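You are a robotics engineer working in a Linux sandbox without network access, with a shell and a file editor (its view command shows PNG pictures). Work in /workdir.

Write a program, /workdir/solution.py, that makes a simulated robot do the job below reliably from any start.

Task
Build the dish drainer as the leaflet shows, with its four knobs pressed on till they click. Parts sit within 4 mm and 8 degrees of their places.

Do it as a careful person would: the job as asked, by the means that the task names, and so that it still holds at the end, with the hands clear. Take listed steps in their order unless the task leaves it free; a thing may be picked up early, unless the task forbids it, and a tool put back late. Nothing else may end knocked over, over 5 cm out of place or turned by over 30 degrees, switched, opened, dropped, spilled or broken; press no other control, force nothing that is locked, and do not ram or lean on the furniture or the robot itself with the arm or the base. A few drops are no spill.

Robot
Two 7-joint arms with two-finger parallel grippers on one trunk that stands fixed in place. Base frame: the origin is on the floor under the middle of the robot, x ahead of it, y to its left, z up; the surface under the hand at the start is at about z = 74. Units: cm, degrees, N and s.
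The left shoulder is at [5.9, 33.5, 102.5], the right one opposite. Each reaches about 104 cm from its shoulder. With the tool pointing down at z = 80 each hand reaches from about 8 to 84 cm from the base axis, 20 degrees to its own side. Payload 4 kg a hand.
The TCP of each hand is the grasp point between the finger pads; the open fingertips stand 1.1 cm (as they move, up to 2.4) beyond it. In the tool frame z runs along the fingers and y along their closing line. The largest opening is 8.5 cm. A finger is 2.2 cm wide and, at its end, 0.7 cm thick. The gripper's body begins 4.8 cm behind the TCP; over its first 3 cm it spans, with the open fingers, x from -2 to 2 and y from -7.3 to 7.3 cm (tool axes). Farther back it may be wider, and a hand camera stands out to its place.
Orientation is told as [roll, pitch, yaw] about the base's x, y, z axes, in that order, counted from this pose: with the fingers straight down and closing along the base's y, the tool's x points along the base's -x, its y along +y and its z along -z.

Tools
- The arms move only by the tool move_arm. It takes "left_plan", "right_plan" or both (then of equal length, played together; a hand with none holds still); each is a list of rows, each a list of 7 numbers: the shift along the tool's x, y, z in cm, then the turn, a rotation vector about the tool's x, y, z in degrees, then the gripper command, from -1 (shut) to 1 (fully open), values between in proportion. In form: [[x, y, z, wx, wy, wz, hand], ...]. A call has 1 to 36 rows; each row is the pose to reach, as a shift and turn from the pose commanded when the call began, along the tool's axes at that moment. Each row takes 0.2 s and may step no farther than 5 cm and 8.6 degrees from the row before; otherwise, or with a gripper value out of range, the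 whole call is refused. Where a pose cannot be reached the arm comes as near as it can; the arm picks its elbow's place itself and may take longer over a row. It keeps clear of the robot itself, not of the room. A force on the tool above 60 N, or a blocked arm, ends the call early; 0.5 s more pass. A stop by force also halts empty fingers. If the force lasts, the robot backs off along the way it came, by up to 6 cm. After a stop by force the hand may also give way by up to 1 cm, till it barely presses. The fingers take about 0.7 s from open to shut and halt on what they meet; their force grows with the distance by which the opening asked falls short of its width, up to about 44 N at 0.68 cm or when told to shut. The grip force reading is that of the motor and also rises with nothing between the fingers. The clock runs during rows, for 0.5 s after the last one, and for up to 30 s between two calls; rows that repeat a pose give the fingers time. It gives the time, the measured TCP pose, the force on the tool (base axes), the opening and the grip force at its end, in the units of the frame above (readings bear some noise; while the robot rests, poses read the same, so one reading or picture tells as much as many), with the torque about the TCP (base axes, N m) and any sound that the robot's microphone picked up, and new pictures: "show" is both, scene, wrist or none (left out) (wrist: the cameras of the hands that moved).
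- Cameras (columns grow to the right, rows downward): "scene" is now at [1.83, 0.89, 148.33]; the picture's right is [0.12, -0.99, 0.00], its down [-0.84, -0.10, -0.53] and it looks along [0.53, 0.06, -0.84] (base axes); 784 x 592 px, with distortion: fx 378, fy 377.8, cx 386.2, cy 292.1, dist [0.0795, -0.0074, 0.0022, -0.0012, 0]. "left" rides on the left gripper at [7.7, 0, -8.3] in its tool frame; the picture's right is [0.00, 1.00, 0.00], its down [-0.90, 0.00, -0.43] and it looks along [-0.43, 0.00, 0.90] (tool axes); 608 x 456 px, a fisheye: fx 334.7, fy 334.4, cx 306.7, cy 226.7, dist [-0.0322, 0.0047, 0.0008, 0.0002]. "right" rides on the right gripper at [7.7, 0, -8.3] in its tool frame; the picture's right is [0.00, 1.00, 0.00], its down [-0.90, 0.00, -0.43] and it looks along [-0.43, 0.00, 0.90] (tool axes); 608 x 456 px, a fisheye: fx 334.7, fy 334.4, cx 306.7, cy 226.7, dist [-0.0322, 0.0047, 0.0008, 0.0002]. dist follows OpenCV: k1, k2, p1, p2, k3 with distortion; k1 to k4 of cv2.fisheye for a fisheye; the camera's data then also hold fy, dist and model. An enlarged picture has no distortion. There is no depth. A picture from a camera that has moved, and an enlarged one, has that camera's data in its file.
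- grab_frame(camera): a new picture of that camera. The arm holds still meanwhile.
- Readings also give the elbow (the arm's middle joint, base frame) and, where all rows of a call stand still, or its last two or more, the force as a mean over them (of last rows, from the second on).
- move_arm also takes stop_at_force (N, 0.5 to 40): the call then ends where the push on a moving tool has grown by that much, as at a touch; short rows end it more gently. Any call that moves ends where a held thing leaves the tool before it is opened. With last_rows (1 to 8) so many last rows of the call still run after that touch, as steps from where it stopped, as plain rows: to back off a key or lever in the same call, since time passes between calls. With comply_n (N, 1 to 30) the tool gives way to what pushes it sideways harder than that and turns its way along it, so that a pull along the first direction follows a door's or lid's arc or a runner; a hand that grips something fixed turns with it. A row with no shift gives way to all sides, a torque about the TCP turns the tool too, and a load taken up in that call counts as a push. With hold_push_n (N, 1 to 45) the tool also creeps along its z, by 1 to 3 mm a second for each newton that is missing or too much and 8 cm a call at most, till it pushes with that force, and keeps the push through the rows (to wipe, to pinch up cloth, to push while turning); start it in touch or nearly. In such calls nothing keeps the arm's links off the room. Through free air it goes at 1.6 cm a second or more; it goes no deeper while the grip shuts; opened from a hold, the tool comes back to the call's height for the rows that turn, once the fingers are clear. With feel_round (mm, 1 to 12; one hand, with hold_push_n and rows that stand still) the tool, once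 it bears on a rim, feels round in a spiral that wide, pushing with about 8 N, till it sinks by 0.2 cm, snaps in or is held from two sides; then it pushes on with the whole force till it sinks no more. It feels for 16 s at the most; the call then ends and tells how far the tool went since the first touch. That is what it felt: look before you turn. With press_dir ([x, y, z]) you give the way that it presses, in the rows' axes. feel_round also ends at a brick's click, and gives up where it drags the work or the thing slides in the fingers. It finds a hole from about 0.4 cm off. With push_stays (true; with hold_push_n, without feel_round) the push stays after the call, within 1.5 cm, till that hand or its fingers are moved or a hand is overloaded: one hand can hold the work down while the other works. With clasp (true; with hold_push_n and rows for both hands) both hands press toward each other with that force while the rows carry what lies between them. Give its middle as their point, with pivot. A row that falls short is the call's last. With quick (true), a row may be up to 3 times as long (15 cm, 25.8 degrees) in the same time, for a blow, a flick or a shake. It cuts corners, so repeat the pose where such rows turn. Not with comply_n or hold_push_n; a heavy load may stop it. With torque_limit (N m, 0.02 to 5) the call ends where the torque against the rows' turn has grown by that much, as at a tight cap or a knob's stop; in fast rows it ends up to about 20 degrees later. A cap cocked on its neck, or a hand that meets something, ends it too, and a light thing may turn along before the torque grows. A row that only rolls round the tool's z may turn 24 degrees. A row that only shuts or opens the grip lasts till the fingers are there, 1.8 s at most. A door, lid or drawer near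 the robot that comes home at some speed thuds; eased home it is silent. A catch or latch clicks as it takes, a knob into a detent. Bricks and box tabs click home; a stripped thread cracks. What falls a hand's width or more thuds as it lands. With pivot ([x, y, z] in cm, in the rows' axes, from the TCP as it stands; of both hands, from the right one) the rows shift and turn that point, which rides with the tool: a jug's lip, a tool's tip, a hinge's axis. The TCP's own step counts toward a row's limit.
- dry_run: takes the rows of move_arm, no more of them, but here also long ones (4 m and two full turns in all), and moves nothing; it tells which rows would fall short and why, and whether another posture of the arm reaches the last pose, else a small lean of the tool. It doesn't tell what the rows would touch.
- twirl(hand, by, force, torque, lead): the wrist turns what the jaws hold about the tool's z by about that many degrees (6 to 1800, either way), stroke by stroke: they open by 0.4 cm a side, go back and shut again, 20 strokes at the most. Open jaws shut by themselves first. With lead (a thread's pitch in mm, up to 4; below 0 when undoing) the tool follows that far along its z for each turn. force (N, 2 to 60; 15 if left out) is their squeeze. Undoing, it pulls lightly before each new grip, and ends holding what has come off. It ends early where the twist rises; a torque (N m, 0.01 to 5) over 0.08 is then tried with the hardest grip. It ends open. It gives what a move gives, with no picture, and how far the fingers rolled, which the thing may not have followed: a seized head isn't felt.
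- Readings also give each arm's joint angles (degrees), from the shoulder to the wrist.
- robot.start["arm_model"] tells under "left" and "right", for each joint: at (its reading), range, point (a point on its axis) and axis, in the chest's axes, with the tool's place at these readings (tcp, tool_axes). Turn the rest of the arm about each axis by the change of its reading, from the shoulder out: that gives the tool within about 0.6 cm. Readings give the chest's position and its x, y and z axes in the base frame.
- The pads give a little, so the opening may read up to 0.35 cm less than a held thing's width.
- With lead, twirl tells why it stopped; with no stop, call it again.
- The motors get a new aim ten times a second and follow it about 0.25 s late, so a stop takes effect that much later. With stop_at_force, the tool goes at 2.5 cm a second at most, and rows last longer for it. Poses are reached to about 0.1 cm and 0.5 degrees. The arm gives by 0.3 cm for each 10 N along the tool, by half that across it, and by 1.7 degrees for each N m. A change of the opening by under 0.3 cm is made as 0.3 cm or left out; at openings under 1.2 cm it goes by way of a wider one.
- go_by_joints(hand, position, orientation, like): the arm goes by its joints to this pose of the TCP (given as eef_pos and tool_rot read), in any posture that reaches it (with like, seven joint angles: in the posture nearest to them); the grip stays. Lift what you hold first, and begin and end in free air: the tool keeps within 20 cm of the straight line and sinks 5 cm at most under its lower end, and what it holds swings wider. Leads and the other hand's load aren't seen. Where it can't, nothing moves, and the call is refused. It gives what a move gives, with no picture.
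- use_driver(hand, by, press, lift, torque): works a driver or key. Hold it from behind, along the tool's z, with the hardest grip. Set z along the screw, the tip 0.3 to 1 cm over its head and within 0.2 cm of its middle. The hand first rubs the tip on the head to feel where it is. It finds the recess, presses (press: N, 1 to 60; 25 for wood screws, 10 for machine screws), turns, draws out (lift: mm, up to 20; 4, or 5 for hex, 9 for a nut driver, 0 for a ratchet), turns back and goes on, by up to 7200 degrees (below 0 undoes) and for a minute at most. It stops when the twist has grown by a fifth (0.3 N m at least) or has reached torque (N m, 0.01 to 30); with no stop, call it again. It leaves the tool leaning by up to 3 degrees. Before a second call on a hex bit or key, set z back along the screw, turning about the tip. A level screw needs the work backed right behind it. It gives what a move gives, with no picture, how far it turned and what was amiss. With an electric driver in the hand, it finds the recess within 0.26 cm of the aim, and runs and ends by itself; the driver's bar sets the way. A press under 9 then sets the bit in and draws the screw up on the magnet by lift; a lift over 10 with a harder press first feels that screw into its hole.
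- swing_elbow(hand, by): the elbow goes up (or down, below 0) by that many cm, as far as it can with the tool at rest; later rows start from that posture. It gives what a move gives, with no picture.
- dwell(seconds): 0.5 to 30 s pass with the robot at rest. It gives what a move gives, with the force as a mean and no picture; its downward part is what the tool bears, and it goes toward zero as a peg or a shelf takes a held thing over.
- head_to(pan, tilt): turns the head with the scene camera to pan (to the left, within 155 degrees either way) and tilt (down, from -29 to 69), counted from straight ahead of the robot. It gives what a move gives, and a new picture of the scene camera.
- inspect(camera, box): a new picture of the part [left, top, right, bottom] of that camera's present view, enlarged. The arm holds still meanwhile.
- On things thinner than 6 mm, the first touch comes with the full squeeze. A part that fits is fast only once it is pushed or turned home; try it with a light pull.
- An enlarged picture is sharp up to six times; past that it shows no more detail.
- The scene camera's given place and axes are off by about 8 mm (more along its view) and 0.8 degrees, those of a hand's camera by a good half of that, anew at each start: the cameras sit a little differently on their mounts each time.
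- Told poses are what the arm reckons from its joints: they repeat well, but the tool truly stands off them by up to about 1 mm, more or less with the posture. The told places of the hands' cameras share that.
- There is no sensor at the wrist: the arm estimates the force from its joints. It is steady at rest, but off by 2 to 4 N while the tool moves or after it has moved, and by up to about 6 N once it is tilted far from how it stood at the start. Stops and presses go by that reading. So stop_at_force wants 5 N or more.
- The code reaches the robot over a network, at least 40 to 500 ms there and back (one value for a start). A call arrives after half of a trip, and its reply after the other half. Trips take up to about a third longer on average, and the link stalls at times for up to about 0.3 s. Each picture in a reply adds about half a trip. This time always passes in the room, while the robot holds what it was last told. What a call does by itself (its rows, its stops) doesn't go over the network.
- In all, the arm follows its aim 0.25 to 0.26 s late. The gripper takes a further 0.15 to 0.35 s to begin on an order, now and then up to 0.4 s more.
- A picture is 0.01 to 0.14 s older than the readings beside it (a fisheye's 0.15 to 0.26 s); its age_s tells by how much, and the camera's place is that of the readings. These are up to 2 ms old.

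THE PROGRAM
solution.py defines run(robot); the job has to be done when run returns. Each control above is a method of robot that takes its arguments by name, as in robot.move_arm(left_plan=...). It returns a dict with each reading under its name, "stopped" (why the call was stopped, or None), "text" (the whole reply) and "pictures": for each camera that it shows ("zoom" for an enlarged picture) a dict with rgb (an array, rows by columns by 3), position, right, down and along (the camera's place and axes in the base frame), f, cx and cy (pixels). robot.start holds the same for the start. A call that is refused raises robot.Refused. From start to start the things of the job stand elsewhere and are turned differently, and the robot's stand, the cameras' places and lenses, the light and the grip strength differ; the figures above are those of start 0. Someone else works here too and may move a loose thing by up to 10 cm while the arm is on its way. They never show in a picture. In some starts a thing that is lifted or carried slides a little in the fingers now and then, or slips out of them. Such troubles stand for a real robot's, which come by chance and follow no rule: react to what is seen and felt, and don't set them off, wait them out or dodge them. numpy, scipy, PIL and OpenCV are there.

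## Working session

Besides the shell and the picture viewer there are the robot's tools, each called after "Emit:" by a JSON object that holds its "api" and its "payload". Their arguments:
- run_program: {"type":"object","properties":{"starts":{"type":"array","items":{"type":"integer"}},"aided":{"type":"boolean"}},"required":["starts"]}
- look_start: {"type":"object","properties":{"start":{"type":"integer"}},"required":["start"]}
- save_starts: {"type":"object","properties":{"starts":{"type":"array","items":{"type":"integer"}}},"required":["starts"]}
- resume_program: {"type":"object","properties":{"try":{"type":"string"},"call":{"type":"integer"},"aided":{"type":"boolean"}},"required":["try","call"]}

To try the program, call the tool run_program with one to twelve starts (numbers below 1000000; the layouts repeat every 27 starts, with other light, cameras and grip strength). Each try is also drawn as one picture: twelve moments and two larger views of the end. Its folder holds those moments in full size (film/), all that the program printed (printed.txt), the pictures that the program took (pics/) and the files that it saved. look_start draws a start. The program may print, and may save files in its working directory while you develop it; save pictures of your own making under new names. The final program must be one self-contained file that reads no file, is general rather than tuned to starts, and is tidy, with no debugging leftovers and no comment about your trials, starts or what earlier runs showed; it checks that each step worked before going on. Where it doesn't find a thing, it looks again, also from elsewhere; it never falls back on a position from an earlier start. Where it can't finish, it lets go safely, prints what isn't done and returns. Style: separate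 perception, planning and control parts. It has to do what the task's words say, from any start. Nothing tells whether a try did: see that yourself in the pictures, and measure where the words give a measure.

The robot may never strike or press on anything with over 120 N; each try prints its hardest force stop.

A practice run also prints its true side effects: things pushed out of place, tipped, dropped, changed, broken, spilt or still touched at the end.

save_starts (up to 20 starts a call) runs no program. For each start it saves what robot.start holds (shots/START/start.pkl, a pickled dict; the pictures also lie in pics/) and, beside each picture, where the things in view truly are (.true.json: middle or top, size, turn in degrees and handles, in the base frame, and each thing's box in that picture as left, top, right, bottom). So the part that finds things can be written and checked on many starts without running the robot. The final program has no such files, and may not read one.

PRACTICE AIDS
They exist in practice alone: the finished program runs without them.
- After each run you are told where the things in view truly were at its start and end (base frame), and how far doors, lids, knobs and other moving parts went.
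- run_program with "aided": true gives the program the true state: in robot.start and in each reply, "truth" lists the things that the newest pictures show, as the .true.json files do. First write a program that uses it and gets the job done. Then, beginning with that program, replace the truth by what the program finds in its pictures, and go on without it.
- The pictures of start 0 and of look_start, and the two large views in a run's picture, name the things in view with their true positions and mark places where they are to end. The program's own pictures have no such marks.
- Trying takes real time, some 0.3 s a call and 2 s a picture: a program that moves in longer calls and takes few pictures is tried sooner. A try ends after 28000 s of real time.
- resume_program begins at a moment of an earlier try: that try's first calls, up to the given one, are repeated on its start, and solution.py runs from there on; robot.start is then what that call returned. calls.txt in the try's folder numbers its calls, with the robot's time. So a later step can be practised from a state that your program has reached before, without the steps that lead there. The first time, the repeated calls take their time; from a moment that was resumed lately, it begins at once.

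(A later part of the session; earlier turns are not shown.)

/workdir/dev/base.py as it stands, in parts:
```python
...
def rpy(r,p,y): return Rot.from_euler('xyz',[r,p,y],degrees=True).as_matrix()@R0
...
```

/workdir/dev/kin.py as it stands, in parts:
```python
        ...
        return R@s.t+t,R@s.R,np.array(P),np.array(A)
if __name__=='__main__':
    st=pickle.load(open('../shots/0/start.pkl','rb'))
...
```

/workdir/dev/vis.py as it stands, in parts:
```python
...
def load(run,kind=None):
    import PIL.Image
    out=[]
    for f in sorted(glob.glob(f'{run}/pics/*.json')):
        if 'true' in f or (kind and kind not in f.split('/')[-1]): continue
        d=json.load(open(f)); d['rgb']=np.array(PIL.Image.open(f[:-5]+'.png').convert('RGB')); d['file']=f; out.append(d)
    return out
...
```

```bash
cd /workdir; ls runs/009_start0 runs/009_start0/pics runs/004_start0/pics runs/006_start0/pics | grep -v json | head -100; cat dev/mont.py
```

```text
runs/004_start0/pics:
000_left.png
000_right.png
000_scene.png
001_scene.png
002_zoom.png
003_zoom.png
004_zoom.png
005_zoom.png
006_zoom.png
007_zoom.png
008_zoom.png
009_zoom.png

runs/006_start0/pics:
000_left.png
000_right.png
000_scene.png
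002_zoom.png
005_zoom.png
007_zoom.png
010_zoom.png
012_zoom.png
015_zoom.png
017_zoom.png
021_zoom.png
024_zoom.png
026_zoom.png
029_zoom.png
031_zoom.png
035_zoom.png
037_zoom.png
040_zoom.png
042_zoom.png
043_zoom.png
045_zoom.png
048_zoom.png
050_zoom.png
053_zoom.png

runs/009_start0:
calls.txt
film
film.png
log.pkl
pics
printed.txt
solution.py

runs/009_start0/pics:
091_scene.png
100_zoom.png
105_zoom.png
117_zoom.png
121_zoom.png
133_zoom.png
138_zoom.png
151_zoom.png
155_zoom.png
166_zoom.png
171_zoom.png
183_zoom.png
188_zoom.png
199_zoom.png
204_zoom.png
216_zoom.png
221_zoom.png
234_zoom.png
238_zoom.png
246_zoom.png
import pickle,cv2,numpy as np
for g in range(5):
    ims=[]
    for s in range(g*6,g*6+6):
        st=pickle.load(open(f'shots/{s}/start.pkl','rb'))
        im=st['pictures']['scene']['rgb'][60:420,60:700,::-1].copy()
        cv2.putText(im,str(s),(5,25),0,0.8,(0,255,255),2)
        ims.append(im)
    cv2.imwrite(f'dev/m{g}.png',np.vstack([np.hstack(ims[i*2:i*2+2]) for i in range(3)]))
```

```bash
cd /workdir; cat > dev/sheet.py <<'E'
import sys,cv2,numpy as np,os
def sheet(files,out,cols=4,w=400):
    ims=[]
    for f in files:
        im=cv2.imread(f) if isinstance(f,str) else f
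        s=w/max(im.shape[:2]); im=cv2.resize(im,None,fx=s,fy=s,interpolation=cv2.INTER_AREA)
        ims.append((im,f))
    H=max(i.shape[0] for i,_ in ims); out_=[]
    for im,f in ims:
        c=np.zeros((H,w,3),np.uint8); c[:im.shape[0],:im.shape[1]]=im
        if isinstance(f,str): cv2.putText(c,os.path.basename(f)[:-4][-28:],(4,14),0,.45,(0,255,255),1)
        out_.append(c)
    while len(out_)%cols: out_.append(np.zeros_like(out_[0]))
    cv2.imwrite(out,np.vstack([np.hstack(out_[i:i+cols]) for i in range(0,len(out_),cols)]))
if __name__=='__main__': sheet(sys.argv[4:],sys.argv[1],int(sys.argv[2]),int(sys.argv[3]))
E
python3 dev/sheet.py dev/o.png 5 320 runs/009_start0/pics/*zoom.png; python3 dev/sheet.py dev/o2.png 6 270 runs/006_start0/pics/*zoom.png
```

```text
(no output)
```

View /workdir/dev/o.png

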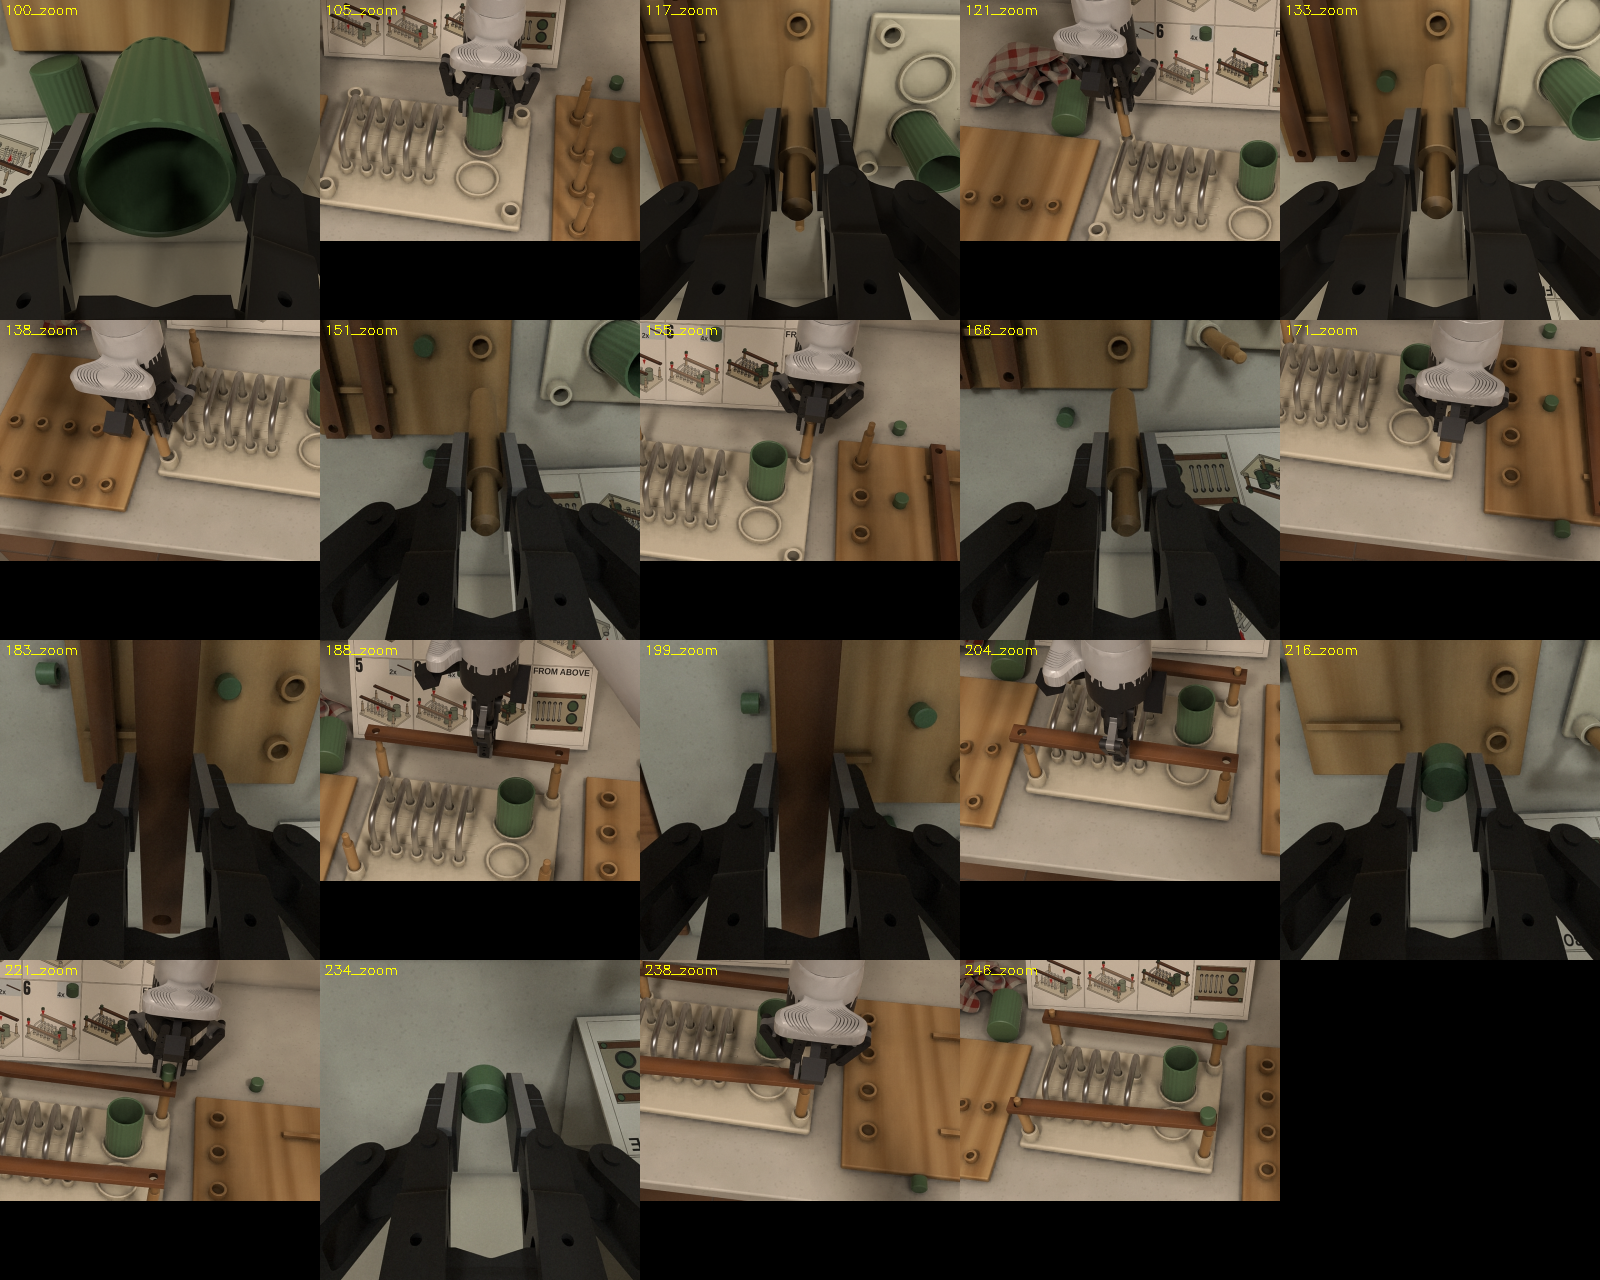

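View /workdir/dev/o2.png

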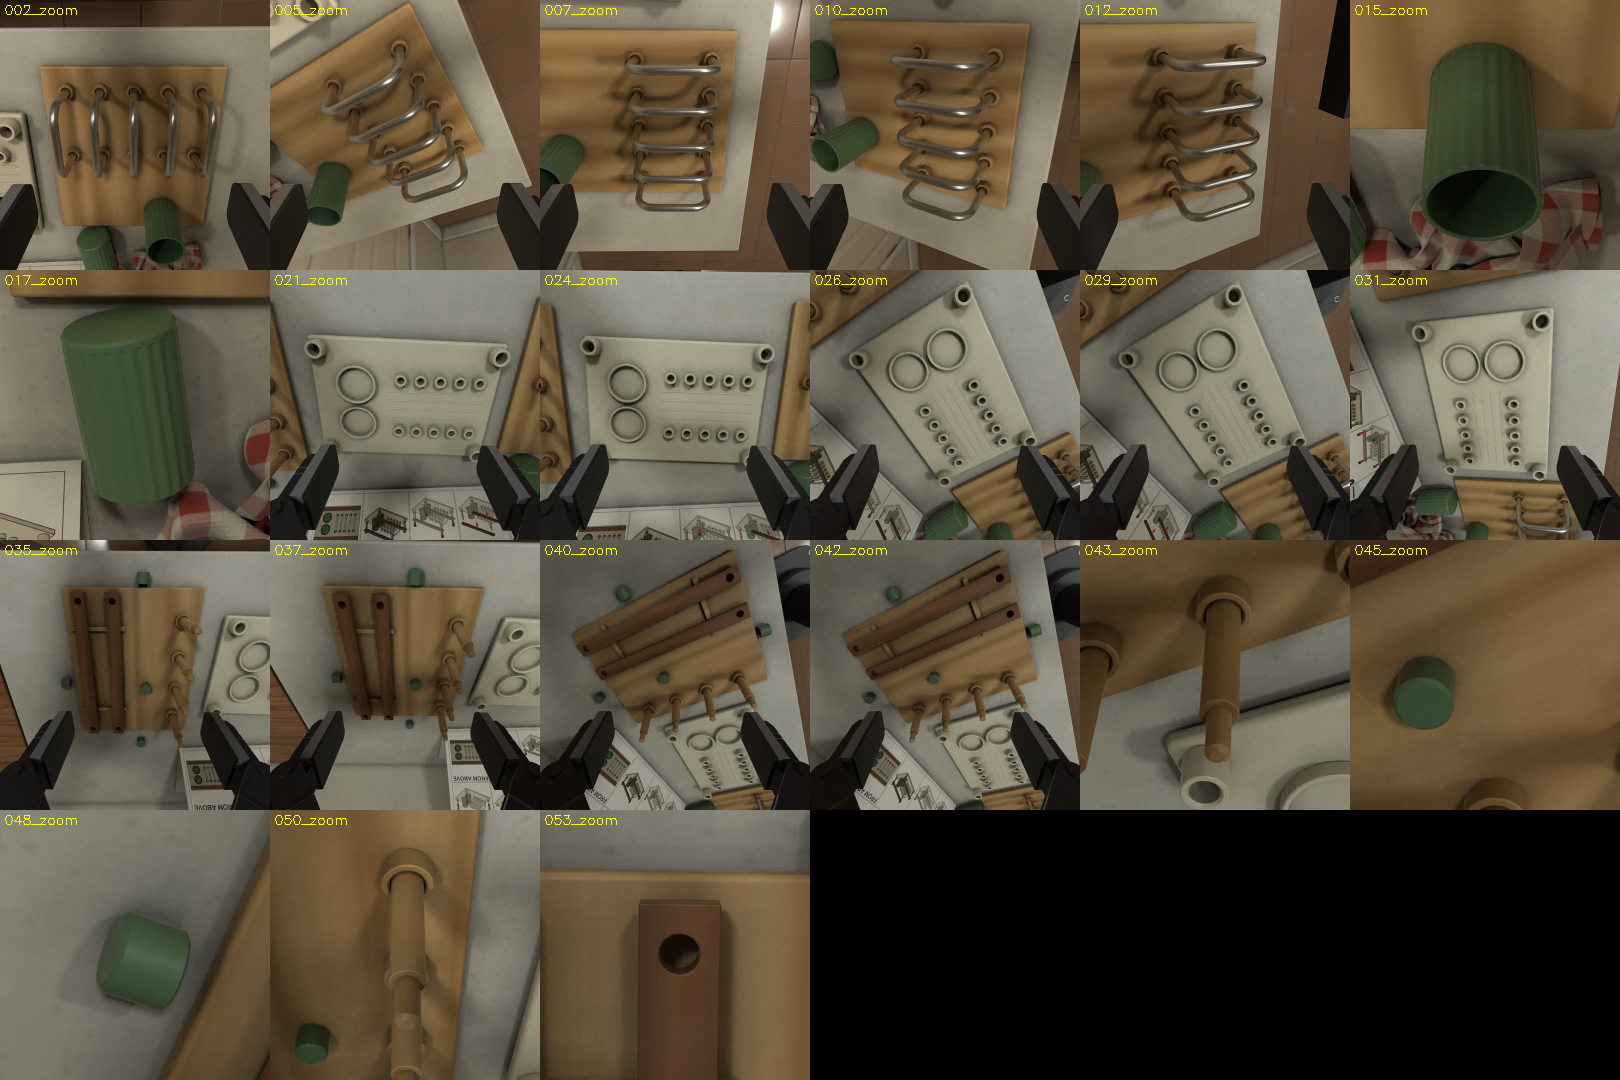

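```bash
cd /workdir; python3 - <<'E'
import pickle,numpy as np,sys
sys.path.insert(0,'dev')
from base import rpy
from scipy.spatial.transform import Rotation as Rot
np.set_printoptions(precision=3,suppress=True,linewidth=160)
for run in ['006','005']:
    try: L=pickle.load(open(f'runs/{run}_start0/log.pkl','rb'))
    except Exception as e: print(e); continue
    last=None
    for r in L:
        if 'time' in r and 'left_eef_pos' in r: last=r
        p=r.get('pictures',{}).get('zoom')
        if p is not None and last:
            for h in ('left','right'):
                e=np.array(last[h+'_eef_pos']); R=rpy(*last[h+'_tool_rot'])
                if np.linalg.norm(p['position']-e)<12:
                    C=np.array([p['right'],p['down'],p['along']]).T
                    print(h,(p['position']-e-R@[7.7,0,-8.3]),Rot.from_matrix(R.T@C).as_rotvec(degrees=True),p['rgb'].shape,round(p['f']),round(p['cx']),round(p['cy']), list(r.keys()) if h=='x' else '')
print([ (k, r[k]) for k in r if k!='pictures'])
for s in range(0,30,4):
    st=pickle.load(open(f'shots/{s}/start.pkl','rb'))
    o=[]
    for h in ('left','right'):
        p=st['pictures'][h]; R=rpy(*st[h+'_tool_rot']); C=np.array([p['right'],p['down'],p['along']]).T
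        o+=[R.T@(p['position']-st[h+'_eef_pos']),Rot.from_matrix(R.T@C).as_rotvec(degrees=True),p['f']]
    print(s,*o,st['chest position'],st['pictures']['scene']['position'],st['pictures']['scene']['f'],st['pictures']['scene']['rgb'].shape,st['pictures']['left']['rgb'].shape)
E
grep -rn "dry_run" runs/*/solution.py runs/*/calls.txt | head; head -5 runs/009_start0/calls.txt
```

```text
left [-0.086  0.027  0.063] [-19.926 -19.96   88.267] (608, 608, 3) 575 303 303 
left [-0.119  0.056  0.042] [-19.895 -19.919  88.367] (608, 608, 3) 575 303 303 
left [-0.084  0.046  0.087] [-19.939 -19.889  88.339] (608, 608, 3) 575 303 303 
left [-0.115  0.061  0.061] [-19.985 -19.885  88.307] (608, 608, 3) 575 303 303 
left [-0.121  0.024  0.057] [-19.913 -19.887  88.372] (608, 608, 3) 575 303 303 
left [-0.089  0.032  0.067] [-19.969 -19.951  88.255] (608, 608, 3) 1406 303 303 
left [-0.094  0.04   0.057] [-19.87  -20.01   88.242] (608, 608, 3) 1406 303 303 
right [ 0.04   0.083 -0.09 ] [-19.872 -20.005  88.292] (608, 608, 3) 439 303 303 
right [ 0.01   0.134 -0.119] [-19.823 -20.074  88.271] (608, 608, 3) 439 303 303 
right [-0.013  0.092 -0.048] [-19.912 -19.94   88.285] (608, 608, 3) 439 303 303 
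right [ 0.02   0.105 -0.106] [-19.815 -19.887  88.288] (608, 608, 3) 439 303 303 
right [ 0.01   0.122 -0.083] [-19.927 -19.722  88.272] (608, 608, 3) 439 303 303 
right [ 0.02   0.086 -0.07 ] [-19.915 -20.087  88.223] (608, 608, 3) 402 303 303 
right [ 0.027  0.106 -0.051] [-19.829 -19.926  88.289] (608, 608, 3) 402 303 303 
right [-0.003  0.157 -0.042] [-19.797 -19.885  88.32 ] (608, 608, 3) 402 303 303 
right [-0.006  0.098 -0.056] [-19.939 -19.921  88.355] (608, 608, 3) 402 303 303 
right [-0.006  0.098 -0.056] [-19.943 -19.915  88.358] (608, 608, 3) 1898 302 -116 
right [ 0.024 -0.002 -0.056] [-19.91  -19.909  88.374] (608, 608, 3) 2268 302 302 
right [ 0.003  0.18  -0.083] [-19.749 -20.052  88.77 ] (608, 608, 3) 2268 302 302 
right [ 0.024  0.088 -0.046] [-19.853 -19.967  88.254] (608, 608, 3) 1406 303 303 
right [-0.006  0.137 -0.052] [-19.861 -20.126  88.267] (608, 608, 3) 2001 302 302 
left [-0.086  0.04   0.113] [-19.905 -20.007  88.328] (608, 608, 3) 461 305 304 
left [-0.065  0.04   0.075] [-19.854 -19.978  88.36 ] (608, 608, 3) 461 305 304 
left [-0.106  0.005  0.047] [-19.943 -20.024  88.21 ] (608, 608, 3) 461 305 304 
left [-0.136 -0.045  0.1  ] [-19.917 -19.872  88.344] (608, 608, 3) 461 305 304 
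left [-0.117  0.038  0.052] [-20.012 -20.112  88.168] (608, 608, 3) 461 305 304 
left [-0.076  0.028  0.072] [-19.835 -20.016  88.324] (608, 608, 3) 461 305 304 
left [-0.111  0.032  0.043] [-19.893 -20.038  88.268] (608, 608, 3) 461 305 304 
[('stopped', None), ('text', '1.38 times; it has an f, cx and cy of its own'), ('1.38 times; it has an f, cx and cy of its own', '')]
0 [ 7.775  0.05  -8.354] [-19.902 -19.991  88.335] 334.7 [ 7.67   0.098 -8.2  ] [-19.852 -20.051  88.274] 334.7 [-0.0, 0.01, 102.48] [  1.83   0.89 148.33] 378.0 (592, 784, 3) (456, 608, 3)
4 [ 7.69 -0.12 -8.36] [-19.969 -20.112  88.447] 334.7 [ 7.78  0.   -8.21] [-20.009 -20.148  88.438] 334.7 [-0.01, 0.0, 102.45] [  1.95   0.16 148.4 ] 307.3 (592, 784, 3) (456, 608, 3)
8 [ 7.53  0.04 -8.41] [-20.079 -20.033  88.213] 334.7 [ 7.646 -0.1   -8.203] [-20.083 -19.967  88.206] 334.7 [0.01, 0.02, 102.49] [  0.78   1.46 147.45] 318.8 (592, 784, 3) (456, 608, 3)
12 [ 7.65 -0.14 -8.36] [-19.992 -20.009  88.323] 334.7 [ 7.77 -0.04 -8.22] [-20.03  -19.984  88.298] 334.7 [0.01, -0.02, 102.48] [  1.69   1.57 148.3 ] 358.6 (592, 784, 3) (456, 608, 3)
16 [ 7.63  0.05 -8.35] [-19.906 -19.939  88.265] 334.7 [ 7.616 -0.03  -8.193] [-19.921 -19.98   88.338] 334.7 [-0.01, -0.01, 102.46] [  1.88  -0.23 148.32] 289.1 (592, 784, 3) (456, 608, 3)
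20 [ 7.56   0.033 -8.36 ] [-19.933 -20.056  88.334] 334.7 [ 7.646 -0.104 -8.233] [-19.885 -20.004  88.286] 334.7 [0.0, 0.0, 102.48] [  2.04   0.84 148.54] 363.6 (592, 784, 3) (456, 608, 3)
24 [ 7.83 -0.01 -8.36] [-20.003 -20.053  88.312] 334.7 [ 7.75  0.12 -8.21] [-20.037 -20.061  88.316] 334.7 [0.02, 0.0, 102.48] [  2.13   1.23 148.71] 377.9 (592, 784, 3) (456, 608, 3)
28 [ 7.78 -0.08 -8.37] [-20.032 -20.074  88.41 ] 334.7 [ 7.8    0.033 -8.22 ] [-20.005 -20.01   88.386] 334.7 [0.01, 0.01, 102.46] [  1.41   1.33 147.98] 372.6 (592, 784, 3) (456, 608, 3)
1 1.7 s move_arm
2 4.2 s move_arm
3 5.7 s move_arm
4 6.8 s move_arm
5 8.0 s move_arm
```

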